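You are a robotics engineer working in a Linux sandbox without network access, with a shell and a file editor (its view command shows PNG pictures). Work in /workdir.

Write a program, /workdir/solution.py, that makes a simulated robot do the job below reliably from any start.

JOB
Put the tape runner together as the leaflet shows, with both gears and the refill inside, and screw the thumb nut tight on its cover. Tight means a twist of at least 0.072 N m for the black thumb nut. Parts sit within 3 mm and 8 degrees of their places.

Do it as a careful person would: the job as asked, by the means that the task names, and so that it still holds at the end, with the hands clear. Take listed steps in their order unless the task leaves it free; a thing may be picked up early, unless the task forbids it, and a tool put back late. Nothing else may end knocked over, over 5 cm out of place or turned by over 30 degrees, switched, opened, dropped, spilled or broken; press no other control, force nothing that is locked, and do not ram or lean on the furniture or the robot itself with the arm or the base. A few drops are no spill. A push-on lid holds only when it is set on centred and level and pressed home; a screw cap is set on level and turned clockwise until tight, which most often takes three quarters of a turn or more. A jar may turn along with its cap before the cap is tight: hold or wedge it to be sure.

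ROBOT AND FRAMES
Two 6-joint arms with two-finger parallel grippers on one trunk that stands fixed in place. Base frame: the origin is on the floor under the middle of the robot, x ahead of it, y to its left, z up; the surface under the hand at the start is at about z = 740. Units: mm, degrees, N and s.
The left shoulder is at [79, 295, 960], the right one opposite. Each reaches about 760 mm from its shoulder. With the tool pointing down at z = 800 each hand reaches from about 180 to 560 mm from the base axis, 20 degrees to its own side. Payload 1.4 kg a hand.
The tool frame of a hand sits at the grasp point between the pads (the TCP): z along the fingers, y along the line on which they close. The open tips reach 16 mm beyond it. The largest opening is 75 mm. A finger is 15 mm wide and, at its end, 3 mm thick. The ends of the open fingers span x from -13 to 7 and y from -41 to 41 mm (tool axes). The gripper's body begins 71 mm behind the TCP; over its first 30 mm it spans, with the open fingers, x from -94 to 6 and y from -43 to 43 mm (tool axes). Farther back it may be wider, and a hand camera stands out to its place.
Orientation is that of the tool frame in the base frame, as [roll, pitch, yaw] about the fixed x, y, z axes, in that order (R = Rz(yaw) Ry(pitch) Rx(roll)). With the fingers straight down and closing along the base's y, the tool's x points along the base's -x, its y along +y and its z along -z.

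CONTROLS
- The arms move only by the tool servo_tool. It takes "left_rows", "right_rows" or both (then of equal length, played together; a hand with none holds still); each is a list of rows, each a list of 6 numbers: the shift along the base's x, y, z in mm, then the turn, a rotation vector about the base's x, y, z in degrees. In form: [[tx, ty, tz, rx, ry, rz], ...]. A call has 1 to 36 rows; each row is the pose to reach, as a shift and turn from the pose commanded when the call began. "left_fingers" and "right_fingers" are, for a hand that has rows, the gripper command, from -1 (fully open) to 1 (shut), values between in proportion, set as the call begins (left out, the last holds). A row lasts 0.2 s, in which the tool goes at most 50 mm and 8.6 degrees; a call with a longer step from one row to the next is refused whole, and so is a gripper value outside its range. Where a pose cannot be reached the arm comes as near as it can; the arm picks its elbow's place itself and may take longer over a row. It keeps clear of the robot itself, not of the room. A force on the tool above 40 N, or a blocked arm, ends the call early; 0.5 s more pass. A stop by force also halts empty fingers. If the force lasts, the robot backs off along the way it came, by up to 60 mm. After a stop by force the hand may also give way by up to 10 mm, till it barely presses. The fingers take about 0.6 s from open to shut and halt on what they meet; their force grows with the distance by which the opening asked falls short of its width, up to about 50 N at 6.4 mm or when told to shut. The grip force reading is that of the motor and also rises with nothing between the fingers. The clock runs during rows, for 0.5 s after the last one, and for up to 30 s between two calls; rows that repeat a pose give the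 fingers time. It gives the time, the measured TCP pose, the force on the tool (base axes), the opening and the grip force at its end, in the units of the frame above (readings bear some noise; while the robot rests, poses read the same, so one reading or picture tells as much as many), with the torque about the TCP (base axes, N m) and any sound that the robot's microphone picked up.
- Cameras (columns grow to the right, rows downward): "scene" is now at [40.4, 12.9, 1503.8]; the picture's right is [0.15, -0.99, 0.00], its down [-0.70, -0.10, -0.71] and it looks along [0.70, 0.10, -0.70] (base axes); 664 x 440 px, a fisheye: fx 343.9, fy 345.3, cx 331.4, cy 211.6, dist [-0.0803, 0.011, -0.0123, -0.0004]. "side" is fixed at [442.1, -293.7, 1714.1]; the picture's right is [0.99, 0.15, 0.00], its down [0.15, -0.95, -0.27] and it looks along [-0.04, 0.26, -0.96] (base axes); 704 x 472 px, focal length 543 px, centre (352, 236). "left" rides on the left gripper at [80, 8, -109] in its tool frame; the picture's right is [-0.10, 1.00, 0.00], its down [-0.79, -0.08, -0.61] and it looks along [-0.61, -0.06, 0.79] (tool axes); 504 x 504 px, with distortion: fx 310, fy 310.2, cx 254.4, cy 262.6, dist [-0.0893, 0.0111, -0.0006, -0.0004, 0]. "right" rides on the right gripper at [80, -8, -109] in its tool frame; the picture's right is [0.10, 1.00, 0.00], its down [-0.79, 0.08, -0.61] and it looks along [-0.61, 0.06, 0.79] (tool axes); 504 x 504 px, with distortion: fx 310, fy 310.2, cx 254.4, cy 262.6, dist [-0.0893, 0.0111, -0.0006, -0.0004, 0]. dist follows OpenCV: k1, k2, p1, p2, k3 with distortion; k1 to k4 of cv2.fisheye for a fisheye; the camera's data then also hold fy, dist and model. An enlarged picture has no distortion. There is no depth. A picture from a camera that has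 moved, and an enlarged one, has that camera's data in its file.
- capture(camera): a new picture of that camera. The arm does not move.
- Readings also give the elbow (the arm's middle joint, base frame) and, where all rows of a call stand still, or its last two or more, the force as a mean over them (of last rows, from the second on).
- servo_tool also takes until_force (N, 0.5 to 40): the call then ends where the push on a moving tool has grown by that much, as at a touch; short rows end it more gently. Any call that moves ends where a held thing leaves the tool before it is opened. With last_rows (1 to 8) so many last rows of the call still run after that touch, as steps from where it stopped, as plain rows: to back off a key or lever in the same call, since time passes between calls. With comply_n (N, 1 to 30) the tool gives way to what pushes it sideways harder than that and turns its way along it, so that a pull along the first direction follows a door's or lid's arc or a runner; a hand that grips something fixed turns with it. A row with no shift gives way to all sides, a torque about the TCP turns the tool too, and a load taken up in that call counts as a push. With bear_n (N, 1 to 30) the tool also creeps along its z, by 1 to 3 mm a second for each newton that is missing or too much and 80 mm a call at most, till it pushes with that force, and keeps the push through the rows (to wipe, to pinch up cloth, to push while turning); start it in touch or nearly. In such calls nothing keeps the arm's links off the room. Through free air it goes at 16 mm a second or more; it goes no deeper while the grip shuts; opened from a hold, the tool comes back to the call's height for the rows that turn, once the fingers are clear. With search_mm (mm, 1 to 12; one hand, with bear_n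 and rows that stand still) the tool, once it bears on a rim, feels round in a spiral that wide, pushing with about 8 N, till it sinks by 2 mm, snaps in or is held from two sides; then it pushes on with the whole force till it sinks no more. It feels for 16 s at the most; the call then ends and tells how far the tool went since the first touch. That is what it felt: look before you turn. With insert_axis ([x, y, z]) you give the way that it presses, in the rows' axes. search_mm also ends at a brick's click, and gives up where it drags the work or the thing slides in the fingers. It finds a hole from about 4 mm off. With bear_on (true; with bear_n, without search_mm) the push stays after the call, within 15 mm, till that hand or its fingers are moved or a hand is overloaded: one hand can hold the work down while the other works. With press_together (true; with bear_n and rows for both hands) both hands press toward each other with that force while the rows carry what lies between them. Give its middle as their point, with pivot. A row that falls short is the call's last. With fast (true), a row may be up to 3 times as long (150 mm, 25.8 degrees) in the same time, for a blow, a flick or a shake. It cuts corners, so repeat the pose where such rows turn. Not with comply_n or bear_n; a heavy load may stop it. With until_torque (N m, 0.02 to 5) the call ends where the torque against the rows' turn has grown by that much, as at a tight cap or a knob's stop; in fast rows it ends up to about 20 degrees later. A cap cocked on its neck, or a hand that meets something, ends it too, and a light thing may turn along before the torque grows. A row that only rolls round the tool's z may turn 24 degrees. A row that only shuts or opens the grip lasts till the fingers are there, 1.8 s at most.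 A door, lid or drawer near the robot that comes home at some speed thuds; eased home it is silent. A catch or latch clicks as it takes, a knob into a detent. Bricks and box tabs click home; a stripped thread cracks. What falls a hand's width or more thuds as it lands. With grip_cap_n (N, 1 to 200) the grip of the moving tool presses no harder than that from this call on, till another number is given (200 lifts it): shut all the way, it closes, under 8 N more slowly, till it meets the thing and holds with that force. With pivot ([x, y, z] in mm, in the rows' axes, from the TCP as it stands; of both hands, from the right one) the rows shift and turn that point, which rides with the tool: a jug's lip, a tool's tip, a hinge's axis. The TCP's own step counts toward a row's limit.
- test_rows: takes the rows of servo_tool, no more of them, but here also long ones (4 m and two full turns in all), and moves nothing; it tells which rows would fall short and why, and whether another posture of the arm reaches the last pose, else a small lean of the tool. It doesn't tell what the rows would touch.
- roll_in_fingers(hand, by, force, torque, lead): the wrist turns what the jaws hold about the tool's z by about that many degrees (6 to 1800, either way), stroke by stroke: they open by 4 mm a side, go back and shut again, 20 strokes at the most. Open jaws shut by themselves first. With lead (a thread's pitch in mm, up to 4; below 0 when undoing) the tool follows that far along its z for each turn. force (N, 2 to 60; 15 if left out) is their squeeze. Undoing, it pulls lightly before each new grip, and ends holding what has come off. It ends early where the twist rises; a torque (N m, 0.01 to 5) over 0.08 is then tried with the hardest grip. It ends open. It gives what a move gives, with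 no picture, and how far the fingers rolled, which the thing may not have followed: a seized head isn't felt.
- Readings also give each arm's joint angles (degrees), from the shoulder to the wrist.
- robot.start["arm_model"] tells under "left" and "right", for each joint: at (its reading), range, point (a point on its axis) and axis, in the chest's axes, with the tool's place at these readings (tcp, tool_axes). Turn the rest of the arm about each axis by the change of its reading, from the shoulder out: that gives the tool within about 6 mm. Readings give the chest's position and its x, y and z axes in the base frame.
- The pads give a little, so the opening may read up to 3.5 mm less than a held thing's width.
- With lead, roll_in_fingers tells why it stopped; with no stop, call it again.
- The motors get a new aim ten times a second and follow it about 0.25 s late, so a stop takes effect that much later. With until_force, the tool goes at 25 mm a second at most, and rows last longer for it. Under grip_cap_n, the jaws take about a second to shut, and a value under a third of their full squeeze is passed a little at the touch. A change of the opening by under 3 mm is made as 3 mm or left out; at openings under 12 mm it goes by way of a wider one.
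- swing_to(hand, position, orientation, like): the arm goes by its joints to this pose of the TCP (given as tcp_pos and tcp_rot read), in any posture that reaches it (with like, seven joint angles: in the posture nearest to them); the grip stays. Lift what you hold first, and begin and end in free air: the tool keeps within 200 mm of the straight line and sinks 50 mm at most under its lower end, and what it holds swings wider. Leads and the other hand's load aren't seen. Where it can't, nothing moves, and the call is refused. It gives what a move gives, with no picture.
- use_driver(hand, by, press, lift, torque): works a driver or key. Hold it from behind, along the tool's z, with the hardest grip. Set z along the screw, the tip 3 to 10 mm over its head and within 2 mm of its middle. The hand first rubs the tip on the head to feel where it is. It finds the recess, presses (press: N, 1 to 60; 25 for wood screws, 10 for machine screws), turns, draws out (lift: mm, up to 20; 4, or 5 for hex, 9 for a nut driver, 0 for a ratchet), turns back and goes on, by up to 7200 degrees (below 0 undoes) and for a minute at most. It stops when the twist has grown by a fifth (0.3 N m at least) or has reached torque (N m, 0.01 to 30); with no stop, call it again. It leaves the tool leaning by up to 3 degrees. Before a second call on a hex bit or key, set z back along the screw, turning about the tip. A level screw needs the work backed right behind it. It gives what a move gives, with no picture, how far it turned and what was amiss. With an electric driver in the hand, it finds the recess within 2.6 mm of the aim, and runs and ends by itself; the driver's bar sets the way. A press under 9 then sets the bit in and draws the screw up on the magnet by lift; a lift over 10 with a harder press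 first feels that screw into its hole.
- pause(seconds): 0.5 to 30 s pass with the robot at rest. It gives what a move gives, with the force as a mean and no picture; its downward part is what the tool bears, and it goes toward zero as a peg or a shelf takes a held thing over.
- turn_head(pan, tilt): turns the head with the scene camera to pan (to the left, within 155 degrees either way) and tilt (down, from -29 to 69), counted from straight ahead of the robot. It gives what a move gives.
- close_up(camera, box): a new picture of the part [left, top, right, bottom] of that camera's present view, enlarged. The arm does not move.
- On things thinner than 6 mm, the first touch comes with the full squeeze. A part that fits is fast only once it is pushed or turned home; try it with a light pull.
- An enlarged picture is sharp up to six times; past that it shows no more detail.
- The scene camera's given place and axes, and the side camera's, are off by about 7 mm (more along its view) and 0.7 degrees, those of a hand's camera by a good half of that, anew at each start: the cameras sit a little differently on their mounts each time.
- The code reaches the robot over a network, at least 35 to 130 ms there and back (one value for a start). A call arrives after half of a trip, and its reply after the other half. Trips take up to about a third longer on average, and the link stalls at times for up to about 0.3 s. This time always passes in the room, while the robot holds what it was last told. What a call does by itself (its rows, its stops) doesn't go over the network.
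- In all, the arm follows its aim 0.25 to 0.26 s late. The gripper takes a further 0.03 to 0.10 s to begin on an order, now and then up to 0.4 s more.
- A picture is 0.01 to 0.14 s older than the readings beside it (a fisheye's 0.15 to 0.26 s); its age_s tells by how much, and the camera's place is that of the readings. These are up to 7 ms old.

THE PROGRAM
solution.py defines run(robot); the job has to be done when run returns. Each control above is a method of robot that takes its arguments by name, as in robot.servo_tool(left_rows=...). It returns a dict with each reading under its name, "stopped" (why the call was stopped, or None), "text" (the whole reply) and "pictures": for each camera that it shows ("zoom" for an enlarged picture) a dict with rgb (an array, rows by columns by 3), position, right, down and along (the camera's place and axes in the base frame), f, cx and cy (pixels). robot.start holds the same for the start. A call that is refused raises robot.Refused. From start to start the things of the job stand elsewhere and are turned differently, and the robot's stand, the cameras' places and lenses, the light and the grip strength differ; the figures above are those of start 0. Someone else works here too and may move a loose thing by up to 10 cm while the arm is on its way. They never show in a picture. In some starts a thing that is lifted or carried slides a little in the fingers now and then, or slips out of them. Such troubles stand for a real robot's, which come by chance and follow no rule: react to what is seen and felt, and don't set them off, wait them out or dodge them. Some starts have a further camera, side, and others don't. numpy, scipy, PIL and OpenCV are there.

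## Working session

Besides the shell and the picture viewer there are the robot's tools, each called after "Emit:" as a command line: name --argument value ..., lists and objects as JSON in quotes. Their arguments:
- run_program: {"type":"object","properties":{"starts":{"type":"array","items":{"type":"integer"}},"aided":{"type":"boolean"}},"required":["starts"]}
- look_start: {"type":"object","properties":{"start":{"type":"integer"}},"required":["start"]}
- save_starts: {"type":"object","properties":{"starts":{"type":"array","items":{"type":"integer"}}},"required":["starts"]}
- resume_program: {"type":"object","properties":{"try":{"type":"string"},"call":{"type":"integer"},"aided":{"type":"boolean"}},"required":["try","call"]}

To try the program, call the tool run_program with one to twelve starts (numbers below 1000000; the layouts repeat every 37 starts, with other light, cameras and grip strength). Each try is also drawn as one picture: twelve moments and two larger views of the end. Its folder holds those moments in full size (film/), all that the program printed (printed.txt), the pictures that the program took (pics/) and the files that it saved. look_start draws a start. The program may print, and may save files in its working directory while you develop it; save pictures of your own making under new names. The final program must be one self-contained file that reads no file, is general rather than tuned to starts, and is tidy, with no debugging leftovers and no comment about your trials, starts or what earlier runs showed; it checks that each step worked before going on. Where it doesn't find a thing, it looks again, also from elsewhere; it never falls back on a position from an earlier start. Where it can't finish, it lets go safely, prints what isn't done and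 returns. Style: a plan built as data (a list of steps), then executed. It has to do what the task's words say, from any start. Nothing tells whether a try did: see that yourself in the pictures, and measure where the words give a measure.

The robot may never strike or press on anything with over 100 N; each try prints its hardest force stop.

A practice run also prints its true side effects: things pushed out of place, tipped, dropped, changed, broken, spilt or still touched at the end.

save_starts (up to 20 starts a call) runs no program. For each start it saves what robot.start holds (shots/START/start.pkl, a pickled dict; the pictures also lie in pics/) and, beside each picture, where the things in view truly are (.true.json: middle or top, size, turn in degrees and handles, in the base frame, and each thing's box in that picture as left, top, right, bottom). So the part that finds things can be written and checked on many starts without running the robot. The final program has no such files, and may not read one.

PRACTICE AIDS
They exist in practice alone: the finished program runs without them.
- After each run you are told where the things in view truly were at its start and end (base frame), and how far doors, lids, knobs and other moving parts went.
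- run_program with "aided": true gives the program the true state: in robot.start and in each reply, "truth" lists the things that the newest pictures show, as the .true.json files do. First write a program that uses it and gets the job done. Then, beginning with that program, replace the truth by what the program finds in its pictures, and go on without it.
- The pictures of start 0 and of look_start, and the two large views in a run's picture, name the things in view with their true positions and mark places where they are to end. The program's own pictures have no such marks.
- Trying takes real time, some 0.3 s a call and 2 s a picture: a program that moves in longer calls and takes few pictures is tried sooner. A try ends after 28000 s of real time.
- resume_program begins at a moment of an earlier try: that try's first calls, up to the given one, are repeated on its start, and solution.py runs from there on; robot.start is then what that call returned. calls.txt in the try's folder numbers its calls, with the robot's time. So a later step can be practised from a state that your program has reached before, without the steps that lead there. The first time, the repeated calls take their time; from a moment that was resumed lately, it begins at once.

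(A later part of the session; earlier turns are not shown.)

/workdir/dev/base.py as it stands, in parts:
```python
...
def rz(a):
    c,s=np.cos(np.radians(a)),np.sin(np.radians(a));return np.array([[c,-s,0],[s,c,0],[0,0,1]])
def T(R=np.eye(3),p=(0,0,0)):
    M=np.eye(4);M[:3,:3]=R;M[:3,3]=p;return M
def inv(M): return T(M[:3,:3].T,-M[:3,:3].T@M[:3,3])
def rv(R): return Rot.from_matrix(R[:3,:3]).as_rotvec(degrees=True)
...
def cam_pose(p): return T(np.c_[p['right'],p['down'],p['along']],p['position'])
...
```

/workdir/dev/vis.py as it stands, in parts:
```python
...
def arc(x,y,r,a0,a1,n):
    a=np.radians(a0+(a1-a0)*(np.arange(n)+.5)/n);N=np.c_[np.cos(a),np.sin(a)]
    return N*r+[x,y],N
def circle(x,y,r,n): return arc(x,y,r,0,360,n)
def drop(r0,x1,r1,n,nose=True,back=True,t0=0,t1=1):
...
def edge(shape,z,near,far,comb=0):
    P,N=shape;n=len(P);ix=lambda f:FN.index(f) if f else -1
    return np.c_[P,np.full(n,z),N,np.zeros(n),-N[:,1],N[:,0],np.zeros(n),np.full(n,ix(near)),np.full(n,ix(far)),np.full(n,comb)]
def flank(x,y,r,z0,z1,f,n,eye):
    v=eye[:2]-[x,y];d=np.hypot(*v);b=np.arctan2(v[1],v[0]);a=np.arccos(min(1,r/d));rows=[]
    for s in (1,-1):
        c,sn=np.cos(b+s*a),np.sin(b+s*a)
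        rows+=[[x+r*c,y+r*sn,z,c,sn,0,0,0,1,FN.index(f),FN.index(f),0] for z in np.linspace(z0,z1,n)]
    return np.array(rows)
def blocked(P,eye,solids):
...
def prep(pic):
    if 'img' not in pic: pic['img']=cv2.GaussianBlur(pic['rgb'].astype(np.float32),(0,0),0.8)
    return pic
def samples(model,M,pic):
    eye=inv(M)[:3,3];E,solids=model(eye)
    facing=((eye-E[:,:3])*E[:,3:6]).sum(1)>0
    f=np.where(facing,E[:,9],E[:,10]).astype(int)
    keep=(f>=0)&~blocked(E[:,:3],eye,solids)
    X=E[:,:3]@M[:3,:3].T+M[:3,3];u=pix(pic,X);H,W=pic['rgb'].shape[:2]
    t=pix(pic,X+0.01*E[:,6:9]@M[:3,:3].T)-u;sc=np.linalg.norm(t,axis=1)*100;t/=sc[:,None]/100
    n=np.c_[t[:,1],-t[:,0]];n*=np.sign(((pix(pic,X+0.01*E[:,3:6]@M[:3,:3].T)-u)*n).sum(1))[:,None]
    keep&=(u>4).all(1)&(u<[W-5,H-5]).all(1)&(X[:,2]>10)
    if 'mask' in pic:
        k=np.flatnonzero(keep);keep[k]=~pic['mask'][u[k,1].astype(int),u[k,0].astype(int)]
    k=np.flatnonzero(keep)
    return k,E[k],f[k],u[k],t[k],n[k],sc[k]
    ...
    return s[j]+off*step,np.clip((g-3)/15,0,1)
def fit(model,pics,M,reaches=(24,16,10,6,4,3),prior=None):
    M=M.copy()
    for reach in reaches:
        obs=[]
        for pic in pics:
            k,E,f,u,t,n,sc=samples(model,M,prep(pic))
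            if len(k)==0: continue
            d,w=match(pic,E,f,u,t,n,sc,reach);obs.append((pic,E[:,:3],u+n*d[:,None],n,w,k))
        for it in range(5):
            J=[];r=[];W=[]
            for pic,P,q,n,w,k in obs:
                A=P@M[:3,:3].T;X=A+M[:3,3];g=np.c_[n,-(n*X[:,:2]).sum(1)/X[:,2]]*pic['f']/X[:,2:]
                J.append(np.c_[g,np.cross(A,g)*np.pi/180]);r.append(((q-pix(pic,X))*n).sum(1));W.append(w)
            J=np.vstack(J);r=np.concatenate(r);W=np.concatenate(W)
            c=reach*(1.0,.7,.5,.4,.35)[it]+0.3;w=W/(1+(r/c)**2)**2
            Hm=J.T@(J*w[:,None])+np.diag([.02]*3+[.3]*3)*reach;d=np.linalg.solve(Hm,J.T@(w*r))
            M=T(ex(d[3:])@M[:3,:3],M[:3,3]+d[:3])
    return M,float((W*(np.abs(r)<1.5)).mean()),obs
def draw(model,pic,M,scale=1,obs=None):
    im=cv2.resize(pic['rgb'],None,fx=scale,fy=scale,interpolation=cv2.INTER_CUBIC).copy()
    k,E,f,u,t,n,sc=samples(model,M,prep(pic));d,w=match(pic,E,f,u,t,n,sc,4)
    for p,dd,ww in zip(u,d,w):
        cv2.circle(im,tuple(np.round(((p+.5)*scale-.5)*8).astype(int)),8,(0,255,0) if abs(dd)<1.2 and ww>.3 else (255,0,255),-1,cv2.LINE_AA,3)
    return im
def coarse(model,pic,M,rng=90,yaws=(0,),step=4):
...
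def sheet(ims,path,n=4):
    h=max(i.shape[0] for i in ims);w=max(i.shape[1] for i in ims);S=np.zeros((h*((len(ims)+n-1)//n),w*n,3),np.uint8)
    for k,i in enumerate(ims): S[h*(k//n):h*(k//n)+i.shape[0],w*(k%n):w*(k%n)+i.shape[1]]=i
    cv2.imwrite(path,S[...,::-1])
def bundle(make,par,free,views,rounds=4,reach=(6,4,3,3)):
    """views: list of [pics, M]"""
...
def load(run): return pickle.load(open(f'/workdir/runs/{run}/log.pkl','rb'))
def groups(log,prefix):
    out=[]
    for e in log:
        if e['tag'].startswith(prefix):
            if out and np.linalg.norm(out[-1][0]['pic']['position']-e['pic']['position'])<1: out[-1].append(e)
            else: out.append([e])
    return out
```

View /workdir/v/a.png

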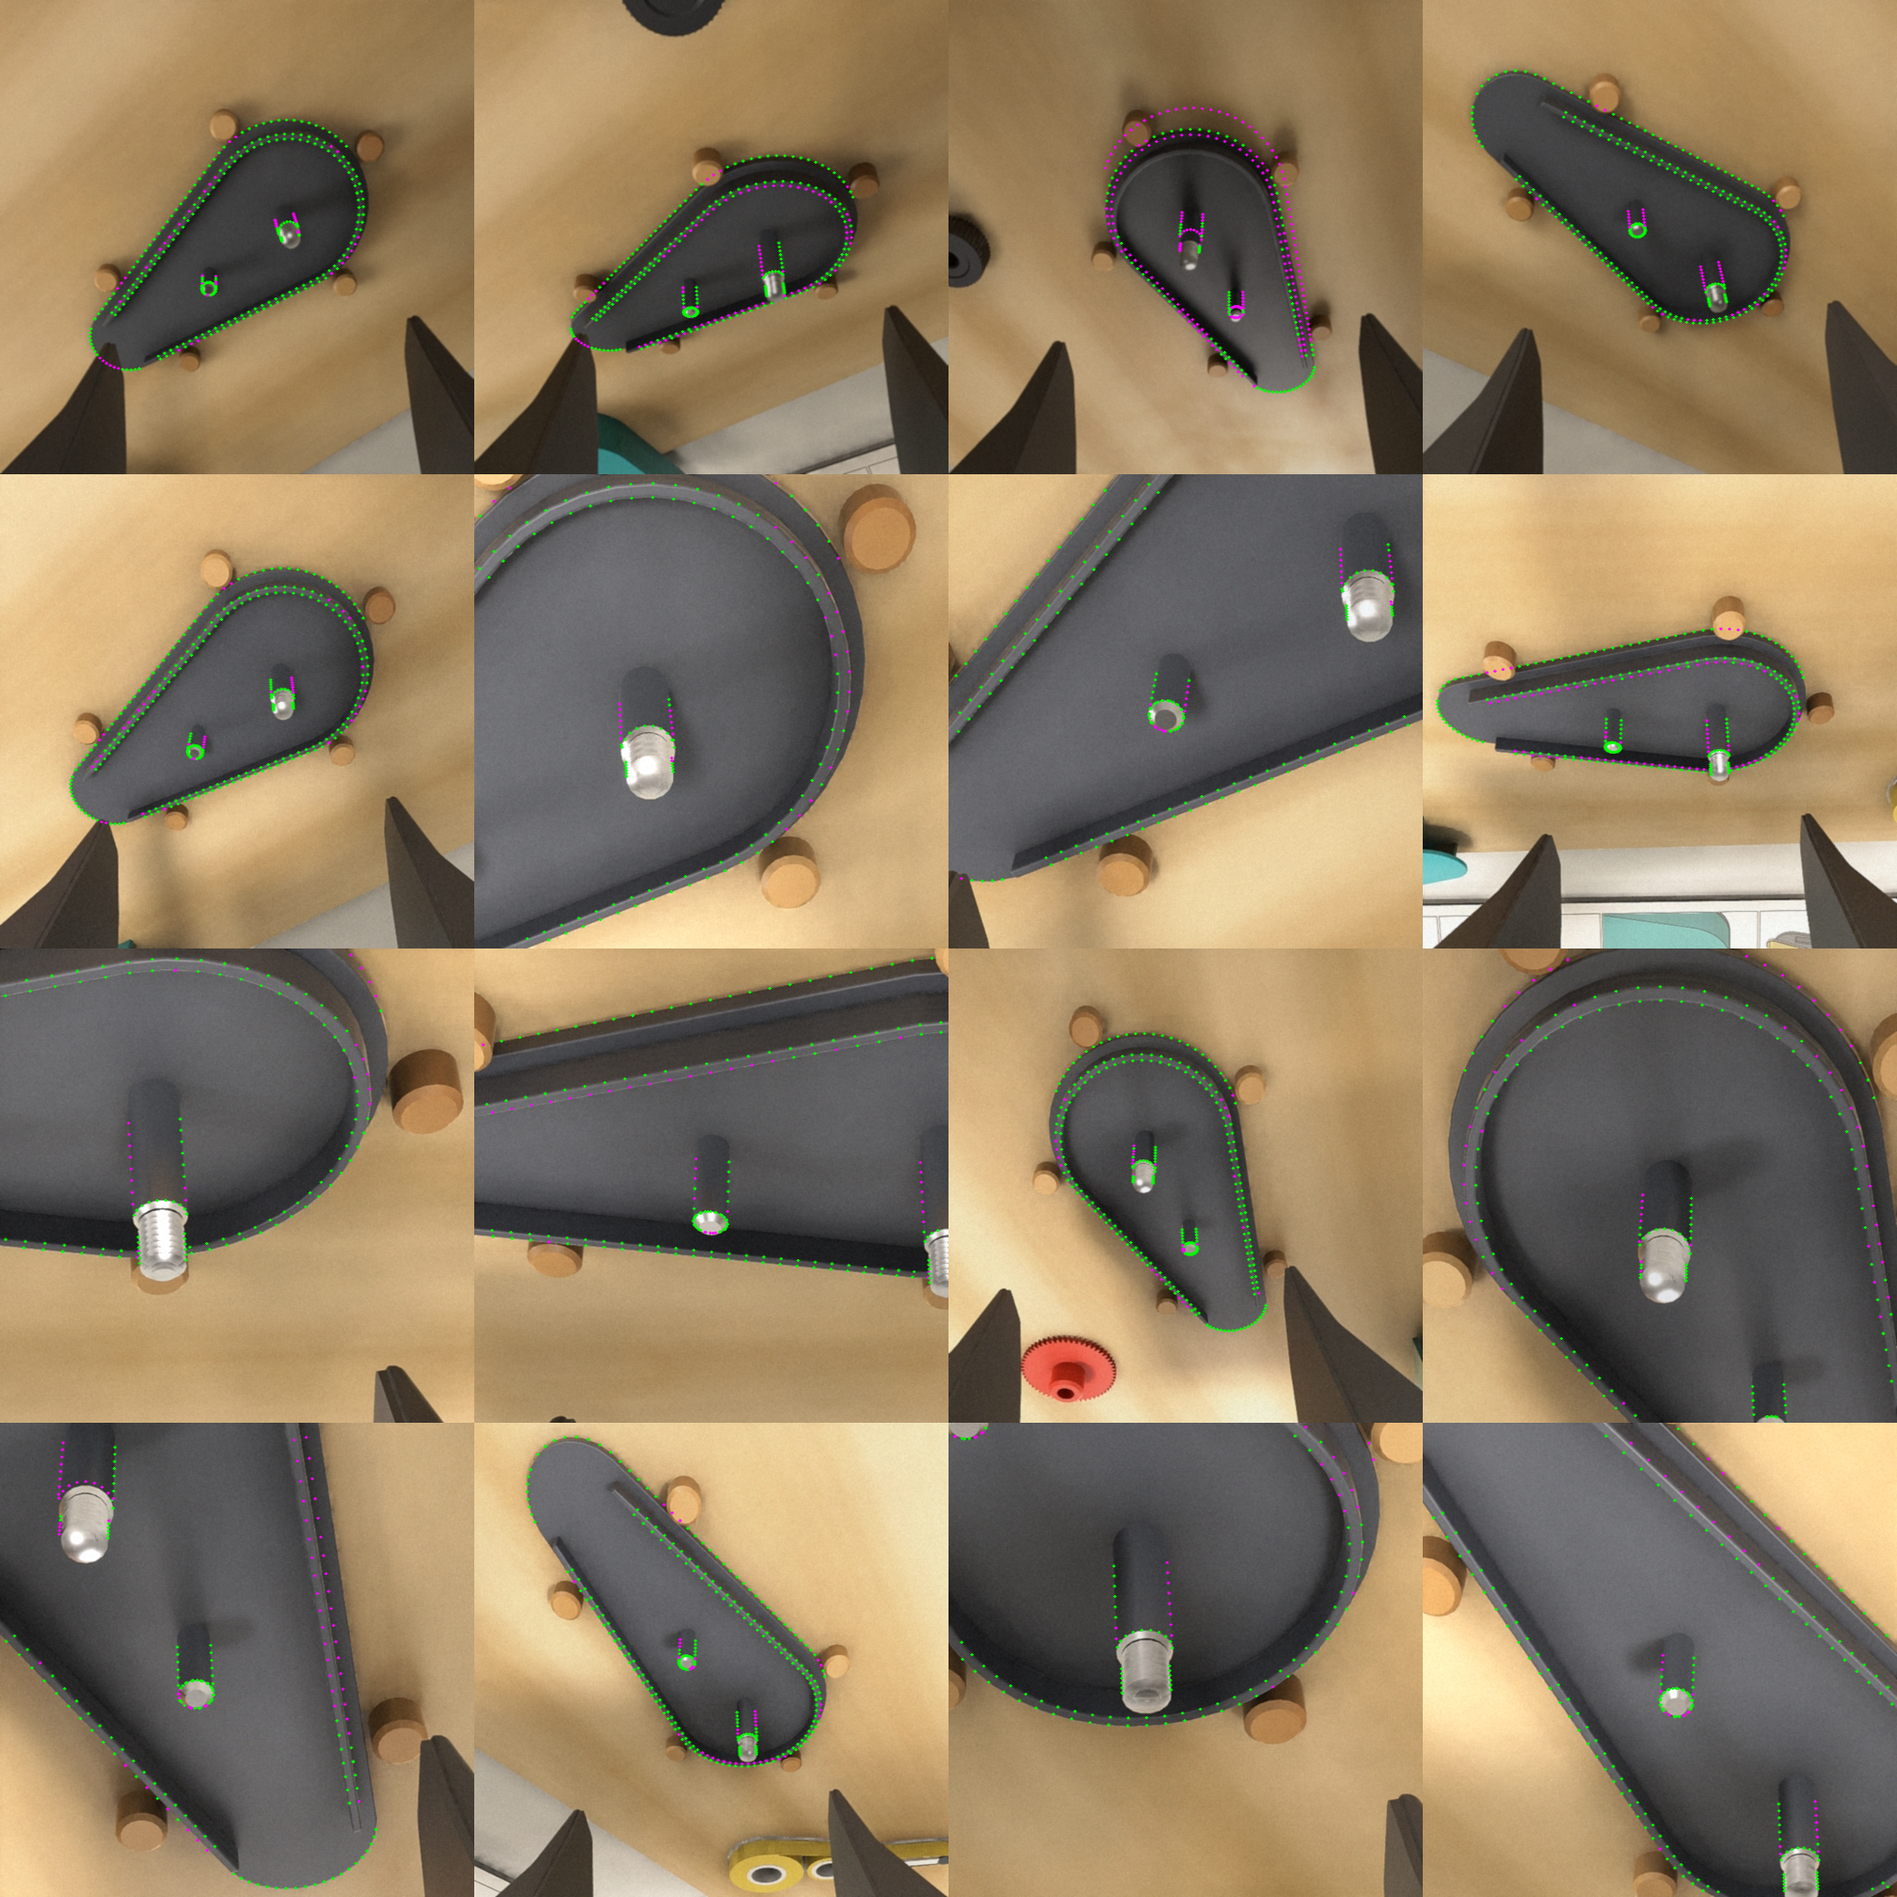

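```bash
cd /workdir/dev && python3 - <<'E'
from vis import *
L=load('006_start16')
for e in L['log'][:23]:
    p=e['pic'];print(e['tag'],e['n'],p['position'],p['along'].round(4).tolist(),p['age_s'],p['f'],p['rgb'].shape,e.get('box'),e['read']['time_s'],e['read']['left_tcp_pos'])
E
sed -n 1,30p /workdir/runs/006_start16/calls.txt
```

```text
shell 4 [325.2 133.6 905.7] [0.5351, -0.4252, -0.73] 0.021 590.8 (504, 504, 3) [113, 48, 362, 297] 5.8 [396.1, 77.0, 804.0]
shell_stud 5 [325.2 133.6 905.7] [0.5351, -0.4252, -0.73] 0.031 1398.5 (504, 504, 3) [222, 99, 329, 206] 5.8 [396.1, 77.0, 804.0]
shell_post 6 [325.2 133.6 905.7] [0.5351, -0.4252, -0.73] 0.051 1359.4 (504, 504, 3) [162, 133, 274, 245] 5.8 [396.1, 77.0, 804.0]
shell 9 [263.   91.6 856.6] [0.9255, -0.0326, -0.3775] 0.03 530.7 (504, 504, 3) [97, 23, 370, 296] 9.2 [386.9, 86.9, 802.4]
shell_stud 10 [263.   91.7 856.6] [0.9254, -0.0326, -0.3776] 0.04 1386.8 (504, 504, 3) [231, 118, 339, 227] 9.2 [386.9, 86.9, 802.4]
shell_post 11 [263.   91.7 856.6] [0.9254, -0.0326, -0.3777] 0.037 1186.6 (504, 504, 3) [141, 102, 267, 228] 9.2 [386.9, 86.9, 802.4]
shell 14 [416.9 162.4 896. ] [-0.3441, -0.6587, -0.6691] 0.033 583.8 (504, 504, 3) [136, 48, 388, 301] 14.6 [370.2, 73.3, 802.1]
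shell_stud 15 [416.9 161.7 895.7] [-0.3454, -0.6579, -0.6692] 0.02 1331.0 (504, 504, 3) [182, 90, 295, 202] 14.6 [370.2, 73.3, 802.1]
shell_post 16 [416.7 161.2 895.7] [-0.3459, -0.6577, -0.6692] 0.044 1379.9 (504, 504, 3) [219, 141, 330, 252] 14.6 [370.2, 73.3, 802.1]
shell 20 [322.1   7.4 881.6] [0.5106, 0.6735, -0.5346] 0.049 522.5 (504, 504, 3) [108, 5, 383, 281] 22.2 [390.3, 97.0, 805.9]
shell_stud 21 [322.1   7.4 881.6] [0.5106, 0.6735, -0.5346] 0.026 1549.4 (504, 504, 3) [226, 137, 325, 235] 22.2 [390.3, 97.0, 805.9]
shell_post 22 [322.1   7.3 881.6] [0.5106, 0.6735, -0.5346] 0.047 1064.2 (504, 504, 3) [157, 57, 294, 194] 22.2 [390.3, 97.0, 805.9]
shell 25 [382.  214.7 844.6] [-0.0329, -0.9551, -0.2944] 0.032 563.7 (504, 504, 3) [124, 41, 384, 301] 28.6 [377.6, 85.7, 801.1]
shell_stud 26 [382.  214.7 844.6] [-0.0329, -0.9551, -0.2944] 0.043 1255.1 (504, 504, 3) [192, 99, 312, 219] 28.6 [377.6, 85.7, 801.1]
shell_post 27 [382.  214.7 844.6] [-0.0329, -0.9551, -0.2944] 0.04 1379.9 (504, 504, 3) [200, 133, 311, 244] 28.6 [377.6, 85.7, 801.1]
refill 31 [379.5 219.6 918.8] [0.3568, -0.1621, -0.9199] 0.021 600.8 (504, 504, 3) [131, 46, 376, 291] 34.7 [424.7, 198.4, 792.4]
refill 32 [379.5 219.6 918.8] [0.3568, -0.1621, -0.9199] 0.028 1150.2 (504, 504, 3) [184, 126, 317, 259] 34.7 [424.7, 198.4, 792.4]
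refill 35 [291. 244. 858.] [0.8383, -0.289, -0.4624] 0.049 548.0 (504, 504, 3) [118, 39, 385, 307] 37.9 [403.3, 204.9, 792.3]
refill 36 [290.9 243.9 858. ] [0.8384, -0.2883, -0.4626] 0.036 1090.2 (504, 504, 3) [178, 121, 318, 260] 37.9 [403.3, 204.9, 792.3]
refill 39 [408.4 307.  868.2] [-0.1338, -0.8358, -0.5325] 0.02 544.9 (504, 504, 3) [119, 35, 387, 303] 42.1 [390.4, 195.1, 792.5]
refill 40 [408.4 307.  868.2] [-0.1338, -0.8358, -0.5325] 0.03 1031.0 (504, 504, 3) [204, 102, 351, 248] 42.1 [390.4, 195.1, 792.5]
refill 44 [363.5 116.6 867.7] [0.2766, 0.7983, -0.535] 0.025 540.3 (504, 504, 3) [118, 33, 388, 303] 49.5 [400.4, 223.1, 792.1]
refill 45 [363.5 116.6 867.7] [0.2766, 0.7983, -0.535] 0.046 979.1 (504, 504, 3) [150, 89, 303, 242] 49.5 [400.4, 223.1, 792.1]
1 2.8 s servo_tool
2 4.8 s servo_tool
3 5.8 s servo_tool
4 5.9 s close_up
5 6.0 s close_up
6 6.1 s close_up
7 8.2 s servo_tool
8 9.2 s servo_tool
9 9.3 s close_up
10 9.4 s close_up
11 9.6 s close_up
12 13.6 s servo_tool
13 14.6 s servo_tool
14 14.7 s close_up
15 14.8 s close_up
16 14.9 s close_up
17 20.0 s servo_tool
18 21.2 s servo_tool
19 22.2 s servo_tool
20 22.3 s close_up
21 22.4 s close_up
22 22.6 s close_up
23 27.6 s servo_tool
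24 28.6 s servo_tool
25 28.7 s close_up
26 28.8 s close_up
27 29.0 s close_up
28 30.4 s servo_tool
29 33.6 s servo_tool
30 34.7 s servo_tool
```

```bash
cd /workdir/dev && python3 - <<'E'
import re
s=open('vis.py').read()
s=s.replace("def samples(model,M,pic):","def samples(model,M,pic,detail=True):").replace("keep=(f>=0)&~blocked(E[:,:3],eye,solids)","keep=(f>=0)&~blocked(E[:,:3],eye,solids)\n    if not detail: keep&=f!=ANY")
s=s.replace("samples(model,M,prep(pic))\n            if len","samples(model,M,prep(pic),reach<5)\n            if len")
s=s.replace("reaches=(24,16,10,6,4,3)","reaches=(30,24,16,16,10,6,6,4,3)").replace("np.diag([.02]*3+[.3]*3)*reach","np.diag([.02]*3+[.2]*3)*reach")
open('vis.py','w').write(s)
E
cat > models.py <<'E'
from vis import *
P_SHELL=dict(R=27,X=70.4,r=12.8,t=2.5,lipR=24.56,lipr=10.55,lipz=7.3,w=1.4,px=31.1,pz=15.2,pr=2.15,sz=19.5,sr=3,tr=2.55)
def shell(p):
    def m(eye):
        E=[edge(drop(p['R'],p['X'],p['r'],14),0,'dark',None),edge(drop(p['R'],p['X'],p['r'],14),p['t'],None,'dark'),
           edge(drop(p['lipR'],p['X'],p['lipr'],12,nose=False,t1=.85),p['lipz'],'any','dark'),
           edge(drop(p['lipR']-p['w'],p['X'],p['lipr']-p['w'],12,nose=False,t1=.85),p['lipz'],'any','any'),
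           edge(circle(p['px'],0,p['pr'],20),p['pz'],'light','light'),
           edge(circle(0,0,p['sr'],24),p['sz'],'light',None),
           flank(0,0,p['tr'],p['sz']+2.5,25,'light',6,eye),flank(0,0,p['sr'],9,p['sz']-2,'any',6,eye),flank(p['px'],0,p['pr'],8,p['pz']-2,'any',4,eye)]
        return np.vstack(E),[(0,0,3,0,0,2,p['sz']-.2),(0,0,2.5,0,0,19,27),(p['px'],0,2,0,0,2,p['pz']-.5),(0,0,p['lipR'],p['X']-8,p['lipr']+1.5,2,p['lipz']-.1)]
    return m
P_RED=dict(R=18.5,t=3,hr=6.5,H=14,c=1.5,cr=5.2,b=3.3,Rf=18.5)
P_BLUE=dict(R=11.5,t=3,hr=5.3,H=14,c=1.5,cr=4.2,b=2.4,Rf=11.5)
def gear(col):
  def make(p):
    def m(eye):
        E=[edge(circle(0,0,p['Rf'],90),0,col,None,1.0),edge(circle(0,0,p['R'],90),p['t'],None,col,1.0),
           edge(circle(0,0,p['hr'],36),p['H']-p['c'],'any','any'),edge(circle(0,0,p['cr'],30),p['H'],'any','any'),
           edge(circle(0,0,p['b'],36),p['H'],'tint_'+col,'tint_'+col) if 0 else edge(circle(0,0,p['b'],36),p['H'],'any','any'),
           edge(circle(0,0,p['hr'],30),p['t'],'any',None),flank(0,0,p['hr'],p['t']+1,p['H']-p['c']-1,'any',8,eye)]
        return np.vstack(E),[(0,0,p['hr'],0,0,p['t'],p['H']-p['c']-.1),(0,0,p['cr'],0,0,p['t'],p['H']-.1)]
    return m
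  return make
P_REFILL=dict(R=17.5,H=10,c=9,b=7,X=31,r=10.5,c2=8.3,b2=6,nx=86,nr=3.5,z0=1,nz=10,sw=2,sz=10,Hc=10)
def strip(x0,x1,w,n):
    x=np.linspace(x0,x1,n);return np.vstack([np.c_[x,x*0+w],np.c_[x,x*0-w]]),np.vstack([np.tile([0,1.],(n,1)),np.tile([0,-1.],(n,1))])
def refill(p):
    def m(eye):
        E=[edge(circle(0,0,p['R'],70),p['H'],'any','yellow'),edge(arc(0,0,p['R'],85,300,40),p['z0'],'yellow',None),
           edge(circle(0,0,p['c'],44),p['H'],'white','white'),edge(circle(0,0,p['b'],36),p['Hc'],'dim','dim'),
           edge(circle(p['X'],0,p['r'],44),p['H'],'any','yellow'),
           edge(circle(p['X'],0,p['c2'],40),p['H'],'white','white'),edge(circle(p['X'],0,p['b2'],32),p['Hc'],'dim','dim'),
           edge(circle(p['nx'],0,p['nr'],24),p['nz'],'dark','dark'),edge(strip(46,79,p['sw'],14),p['sz'],'any','white')]
        return np.vstack(E),[(0,0,p['R'],0,0,1,p['H']-.1),(p['X'],0,p['r'],0,0,1,p['H']-.1)]
    return m
P_COVER=dict(R=27,X=70.4,r=12.8,H=18,b=3.2,Rf=27,rf=12.8)
def cover(p):
    def m(eye):
        E=[edge(drop(p['R'],p['X'],p['r'],18),p['H'],'any','teal'),edge(drop(p['Rf'],p['X'],p['rf'],18,nose=False,t1=.78),0,'teal',None),
           edge(circle(0,0,p['b'],30),p['H'],'any','any'),flank(0,0,p['R'],2,p['H']-2,'teal',8,eye)]
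        E[3]=E[3][E[3][:,3]<0.15]
        return np.vstack(E),[(0,0,p['R'],p['X'],p['r'],p['H']-1.5,p['H']-.1)]
    return m
P_NUT=dict(R=11,H=10,b=2.7,c=3.4,cz=.7,g=7,g2=6.2,gz=.5,Rf=11)
def nut(p):
    def m(eye):
        E=[edge(circle(0,0,p['R'],70),p['H'],None,'dark',.8),edge(circle(0,0,p['Rf'],70),0,'dark',None,.8),
           edge(circle(0,0,p['c'],24),p['H'],'any','any'),edge(circle(0,0,p['b'],24),p['H']-p['cz'],None,'any'),
           edge(circle(0,0,p['g'],40),p['H'],'any','any'),flank(0,0,p['R'],1,p['H']-1,'dark',8,eye),
           edge(circle(0,0,p['R']-.3,60),p['H'],'any',None)]
        return np.vstack(E),[]
    return m
E
cat > geo.py <<'E'
import sys
from models import *
name=sys.argv[1]
def at(c,yaw,off): return T(rz(yaw),np.array(c,float)+rz(yaw)@[-off,0,0])
cfg={'shell':(shell,P_SHELL,{'005_start8':at([380,76,749],-90,28),'006_start16':at([380,76,749],-90,28)},['R']),
 'red':(gear('red'),P_RED,{'005_start8':at([260,-14,749],0,0)},['R']),
 'blue':(gear('blue'),P_BLUE,{'006_start16':at([223,-104,749],0,0)},['R']),
 'refill':(refill,P_REFILL,{'005_start8':at([437,314,749],-15,35.5),'006_start16':at([394,209,749],153,35.5)},['X','H']),
 'cover':(cover,P_COVER,{'005_start8':at([459,-43,749],-4,28)},['R']),
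 'nut':(nut,P_NUT,{'005_start8':at([306,131,749],0,0)},['R'])}
make,par,runs,fixed=cfg[name]
views=[];ims=[];info=[]
for run,W in runs.items():
    for gr in groups(load(run)['log'],name):
        pics=[e['pic'] for e in gr if np.linalg.norm(e['pic']['position']-gr[0]['pic']['position'])<0.15];M=inv(cam_pose(pics[0]))@W
        M=coarse(make(par),pics[0],M,rng=100 if name in('shell','refill','cover') else 200,yaws=(-6,-3,0,3,6) if name in('shell','refill','cover') else (0,),step=4)
        M,q,_=fit(make(par),pics[:1],M);M,q,_=fit(make(par),pics,M,reaches=(10,6,4));views.append([pics,M]);info.append((gr[0],W));print(round(q,2),end=' ')
par=bundle(make,par,[k for k in par if k not in fixed],views)
for (pics,M),(e,W) in zip(views,info):
    Wm=cam_pose(pics[0])@M;print(Wm[:3,3]-W[:3,3],rv(Wm@inv(W)),e['read'][e['cam']+'_joint angles'])
    for p in pics: ims.append(draw(make(par),p,M))
sheet(ims[:12],f'/workdir/v/g_{name}.png')
E
for n in shell red blue refill cover nut; do echo == $n; python3 geo.py $n; done; cd ../v; python3 - <<'E'
import cv2,numpy as np
cv2.imwrite('a.png',np.vstack([cv2.imread(f'g_{n}.png')[:504] for n in ('red','blue','cover','nut')]))
E
```

```text
== shell
0.76 0.71 0.56 0.76 0.8 0.75 0.72 0.72 0.83 0.5 {'R': 27.0, 'X': 70.27, 'r': 12.98, 't': 2.41, 'lipR': 24.69, 'lipr': 10.57, 'lipz': 6.95, 'w': 1.4, 'px': 31.19, 'pz': 15.32, 'pr': 2.18, 'sz': 19.73, 'sr': 3.02, 'tr': 2.58} med 0.335
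{'R': 27.0, 'X': 70.21, 'r': 12.97, 't': 2.36, 'lipR': 24.46, 'lipr': 10.51, 'lipz': 7.14, 'w': 1.34, 'px': 31.14, 'pz': 15.21, 'pr': 2.19, 'sz': 19.58, 'sr': 3.02, 'tr': 2.58} med 0.312
{'R': 27.0, 'X': 70.21, 'r': 12.97, 't': 2.45, 'lipR': 24.47, 'lipr': 10.53, 'lipz': 7.2, 'w': 1.36, 'px': 31.15, 'pz': 15.22, 'pr': 2.2, 'sz': 19.59, 'sr': 3.02, 'tr': 2.58} med 0.26
{'R': 27.0, 'X': 70.21, 'r': 12.96, 't': 2.46, 'lipR': 24.47, 'lipr': 10.54, 'lipz': 7.21, 'w': 1.36, 'px': 31.15, 'pz': 15.23, 'pr': 2.2, 'sz': 19.59, 'sr': 3.02, 'tr': 2.58} med 0.259
[  5.8  -14.22 -10.88] [-3.37 -1.46 -1.53] [35.0, 44.3, 0.0, 80.1, 55.3, 89.9, -0.2]
[ 11.69 -15.43   0.16] [-2.83 -2.59 -2.07] [35.0, 19.5, 0.0, 122.9, 12.7, 90.0, 0.1]
[  2.26 -28.16  -8.86] [-3.73 -4.01 -1.54] [36.1, 33.3, 0.0, 97.4, 47.3, 79.9, -78.8]
[-0.6  -7.04 -6.63] [-3.45 -1.57 -1.27] [34.1, 33.6, 0.0, 97.9, 46.5, 99.9, 78.8]
[-0.81 -8.5  -5.86] [-0.7  -0.3  -3.94] [33.6, 42.1, 0.0, 87.2, 45.4, 90.0, 0.1]
[ 4.02 -7.96 -3.85] [ 0.94  0.02 -3.43] [37.3, 25.0, 0.0, 119.2, 11.6, 108.5, 34.9]
[-3.29 -6.11 -5.47] [-0.93 -0.12 -3.56] [38.1, 34.1, 0.0, 100.9, 42.2, 80.1, -74.9]
[-3.41 -6.63 -4.91] [-0.79 -0.13 -3.83] [38.1, 34.1, 0.0, 100.9, 42.2, 80.1, -74.9]
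[ 2.71 -3.05 -4.85] [ 0.13  1.09 -3.48] [33.9, 34.4, 0.0, 99.5, 46.3, 110.1, 90.9]
[-0.59 -9.05 -3.87] [ 0.96 -3.3  -3.72] [26.0, 26.4, 0.0, 117.8, 17.9, 59.3, -57.3]
== red
0.74 0.57 0.44 0.65 {'R': 18.5, 't': 2.47, 'hr': 6.5, 'H': 14.0, 'c': 1.5, 'cr': 5.2, 'b': 3.3, 'Rf': 18.43} med 0.153
{'R': 18.5, 't': 2.98, 'hr': 6.64, 'H': 13.38, 'c': 1.19, 'cr': 5.46, 'b': 3.3, 'Rf': 18.44} med 0.114
{'R': 18.5, 't': 2.92, 'hr': 6.64, 'H': 13.34, 'c': 1.17, 'cr': 5.47, 'b': 3.31, 'Rf': 18.46} med 0.091
{'R': 18.5, 't': 2.92, 'hr': 6.64, 'H': 13.33, 'c': 1.16, 'cr': 5.47, 'b': 3.31, 'Rf': 18.46} med 0.091
[-2.8  -5.93 14.62] [-0.61 -1.3  -0.37] [55.4, 35.1, 0.0, 95.6, 49.4, 90.3, 0.3]
[-4.88 -8.1   8.98] [-0.15 -0.76  0.21] [55.5, 11.4, 0.0, 133.9, 9.6, 90.3, 0.5]
[-4.88  4.1  11.88] [ 0.87  2.76 -1.34] [54.2, 25.4, 0.0, 109.8, 42.7, 99.9, 78.7]
[ 9.25 -5.31 12.65] [-0.1  -1.14 -0.25] [56.0, 25.4, 0.0, 110.5, 42.5, 80.3, -79.0]
== blue
0.46 0.46 0.41 0.42 {'R': 11.5, 't': 0.67, 'hr': 5.3, 'H': 14.0, 'c': 1.5, 'cr': 4.2, 'b': 2.4, 'Rf': 11.52} med 0.137
{'R': 11.5, 't': 0.25, 'hr': 5.45, 'H': 14.17, 'c': 1.73, 'cr': 4.24, 'b': 2.41, 'Rf': 11.48} med 0.166
{'R': 11.5, 't': -0.02, 'hr': 5.44, 'H': 14.12, 'c': 1.78, 'cr': 4.24, 'b': 2.42, 'Rf': 11.47} med 0.126
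{'R': 11.5, 't': -0.09, 'hr': 5.4, 'H': 14.1, 'c': 1.76, 'cr': 4.23, 'b': 2.41, 'Rf': 11.45} med 0.161
[-5.22 -0.16 26.67] [-0.46  3.77  0.26] [50.7, 55.4, 0.0, 77.8, 76.7, 89.9, 0.7]
[-9.48 -6.12 23.7 ] [ 3.89  0.47 -0.82] [50.7, 33.9, 0.0, 107.7, 48.4, 89.9, 0.2]
[-11.69  -9.31  19.6 ] [2.32 1.36 0.27] [50.9, 15.7, 0.0, 131.7, 22.4, 90.1, 0.6]
[-15.22   4.5   24.8 ] [ 2.43  2.35 -2.92] [37.6, 18.7, 0.0, 128.8, 32.4, 90.0, 57.6]
== refill
0.68 0.65 0.77 0.67 0.65 0.69 0.69 0.68 {'R': 18.26, 'H': 10.0, 'c': 9.73, 'b': 7.54, 'X': 31.0, 'r': 10.74, 'c2': 8.73, 'b2': 6.55, 'nx': 86.36, 'nr': 3.6, 'z0': 1.12, 'nz': 9.43, 'sw': 2.1, 'sz': 10.0, 'Hc': 10.05} med 0.19
{'R': 18.41, 'H': 10.0, 'c': 9.77, 'b': 7.56, 'X': 31.0, 'r': 10.87, 'c2': 8.76, 'b2': 6.56, 'nx': 86.07, 'nr': 3.61, 'z0': 1.49, 'nz': 9.84, 'sw': 2.12, 'sz': 10.14, 'Hc': 10.21} med 0.228
{'R': 18.41, 'H': 10.0, 'c': 9.77, 'b': 7.56, 'X': 31.0, 'r': 10.87, 'c2': 8.76, 'b2': 6.56, 'nx': 86.07, 'nr': 3.62, 'z0': 1.49, 'nz': 9.84, 'sw': 2.12, 'sz': 10.14, 'Hc': 10.21} med 0.216
{'R': 18.41, 'H': 10.0, 'c': 9.77, 'b': 7.56, 'X': 31.0, 'r': 10.87, 'c2': 8.76, 'b2': 6.56, 'nx': 86.07, 'nr': 3.62, 'z0': 1.49, 'nz': 9.84, 'sw': 2.12, 'sz': 10.14, 'Hc': 10.21} med 0.215
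[  7.92   6.09 -11.17] [-0.92 -3.07 -1.19] [-2.1, 41.2, 0.0, 85.7, 52.9, 90.1, 0.0]
[12.68  6.18 -0.17] [-0.13 -3.25 -1.77] [-2.1, 17.3, 0.0, 126.3, 11.3, 90.0, 0.1]
[13.33 -7.8  -7.77] [-0.83 -3.79 -1.28] [-1.0, 30.7, 0.0, 101.9, 45.3, 79.8, -78.8]
[-1.15  5.12 -7.07] [-1.42 -3.35 -1.37] [-3.2, 30.9, 0.0, 102.2, 44.5, 99.8, 78.9]
[-5.22 -5.45 -4.43] [-1.21  0.6  -3.02] [15.5, 58.5, 0.0, 64.9, 71.5, 89.9, 0.1]
[ 1.94 -7.18 -4.72] [ 0.88 -0.43 -3.  ] [15.5, 21.3, 0.0, 127.1, 6.9, 90.2, 0.5]
[-3.66 -7.4  -4.16] [-0.77 -1.   -3.05] [15.1, 27.3, 0.0, 114.9, 34.1, 70.3, -79.4]
[ 0.7  -3.01 -5.81] [-0.06  1.2  -3.23] [15.3, 29.1, 0.0, 112.1, 38.9, 110.0, 90.2]
== cover
0.78 0.49 0.88 {'R': 27.0, 'X': 70.68, 'r': 12.58, 'H': 17.68, 'b': 3.2, 'Rf': 27.2, 'rf': 13.0} med 0.107
{'R': 27.0, 'X': 70.56, 'r': 12.61, 'H': 17.68, 'b': 3.61, 'Rf': 27.14, 'rf': 13.05} med 0.123
{'R': 27.0, 'X': 70.51, 'r': 12.62, 'H': 17.7, 'b': 3.64, 'Rf': 27.13, 'rf': 13.03} med 0.116
{'R': 27.0, 'X': 70.5, 'r': 12.62, 'H': 17.7, 'b': 3.64, 'Rf': 27.13, 'rf': 13.03} med 0.118
[-1.16  0.33 -0.57] [-0.55 -1.   -1.09] [32.7, 34.3, 0.0, 98.7, 22.1, 89.7, 0.0]
[ 3.09  0.19 -1.2 ] [13.93  3.65 -2.63] [31.2, 53.4, 0.0, 63.5, 61.2, 99.9, 78.3]
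[ 2.85 -2.75  1.44] [-1.68 -1.69 -0.56] [34.1, 52.0, 0.0, 66.3, 59.5, 80.1, -78.7]
== nut
0.65 0.42 0.48 0.56 0.46 {'R': 11.0, 'H': 8.28, 'b': 2.7, 'c': 3.4, 'cz': 0.7, 'g': 7.0, 'g2': 6.2, 'gz': 0.5, 'Rf': 11.02} med 0.242
{'R': 11.0, 'H': 8.76, 'b': 2.76, 'c': 3.39, 'cz': 0.34, 'g': 6.89, 'g2': 6.2, 'gz': 0.5, 'Rf': 10.97} med 0.262
{'R': 11.0, 'H': 8.95, 'b': 2.81, 'c': 3.39, 'cz': 0.52, 'g': 6.88, 'g2': 6.2, 'gz': 0.5, 'Rf': 10.97} med 0.208
{'R': 11.0, 'H': 9.0, 'b': 2.84, 'c': 3.39, 'cz': 0.6, 'g': 6.88, 'g2': 6.2, 'gz': 0.5, 'Rf': 11.0} med 0.24
[ -2.65 -10.39 -15.29] [-3.91 -0.93 -6.48] [34.4, 55.0, 0.0, 70.3, 79.8, 89.9, 0.0]
[  4.95 -12.81  -5.04] [-12.52 -11.97   2.99] [34.6, 25.9, 0.0, 111.3, 42.9, 90.0, 0.3]
[  8.85 -16.24   2.87] [-1.91 -1.86  0.21] [34.3, 1.7, 0.0, 145.2, 7.6, 89.8, -0.3]
[  0.59 -27.38  -5.77] [-1.13 -3.07  1.67] [36.1, 16.5, 0.0, 123.4, 38.0, 80.3, -78.0]
[-1.57 -6.57 -4.7 ] [-5.7   0.39 -0.67] [32.7, 16.0, 0.0, 124.6, 37.2, 99.8, 78.2]
```

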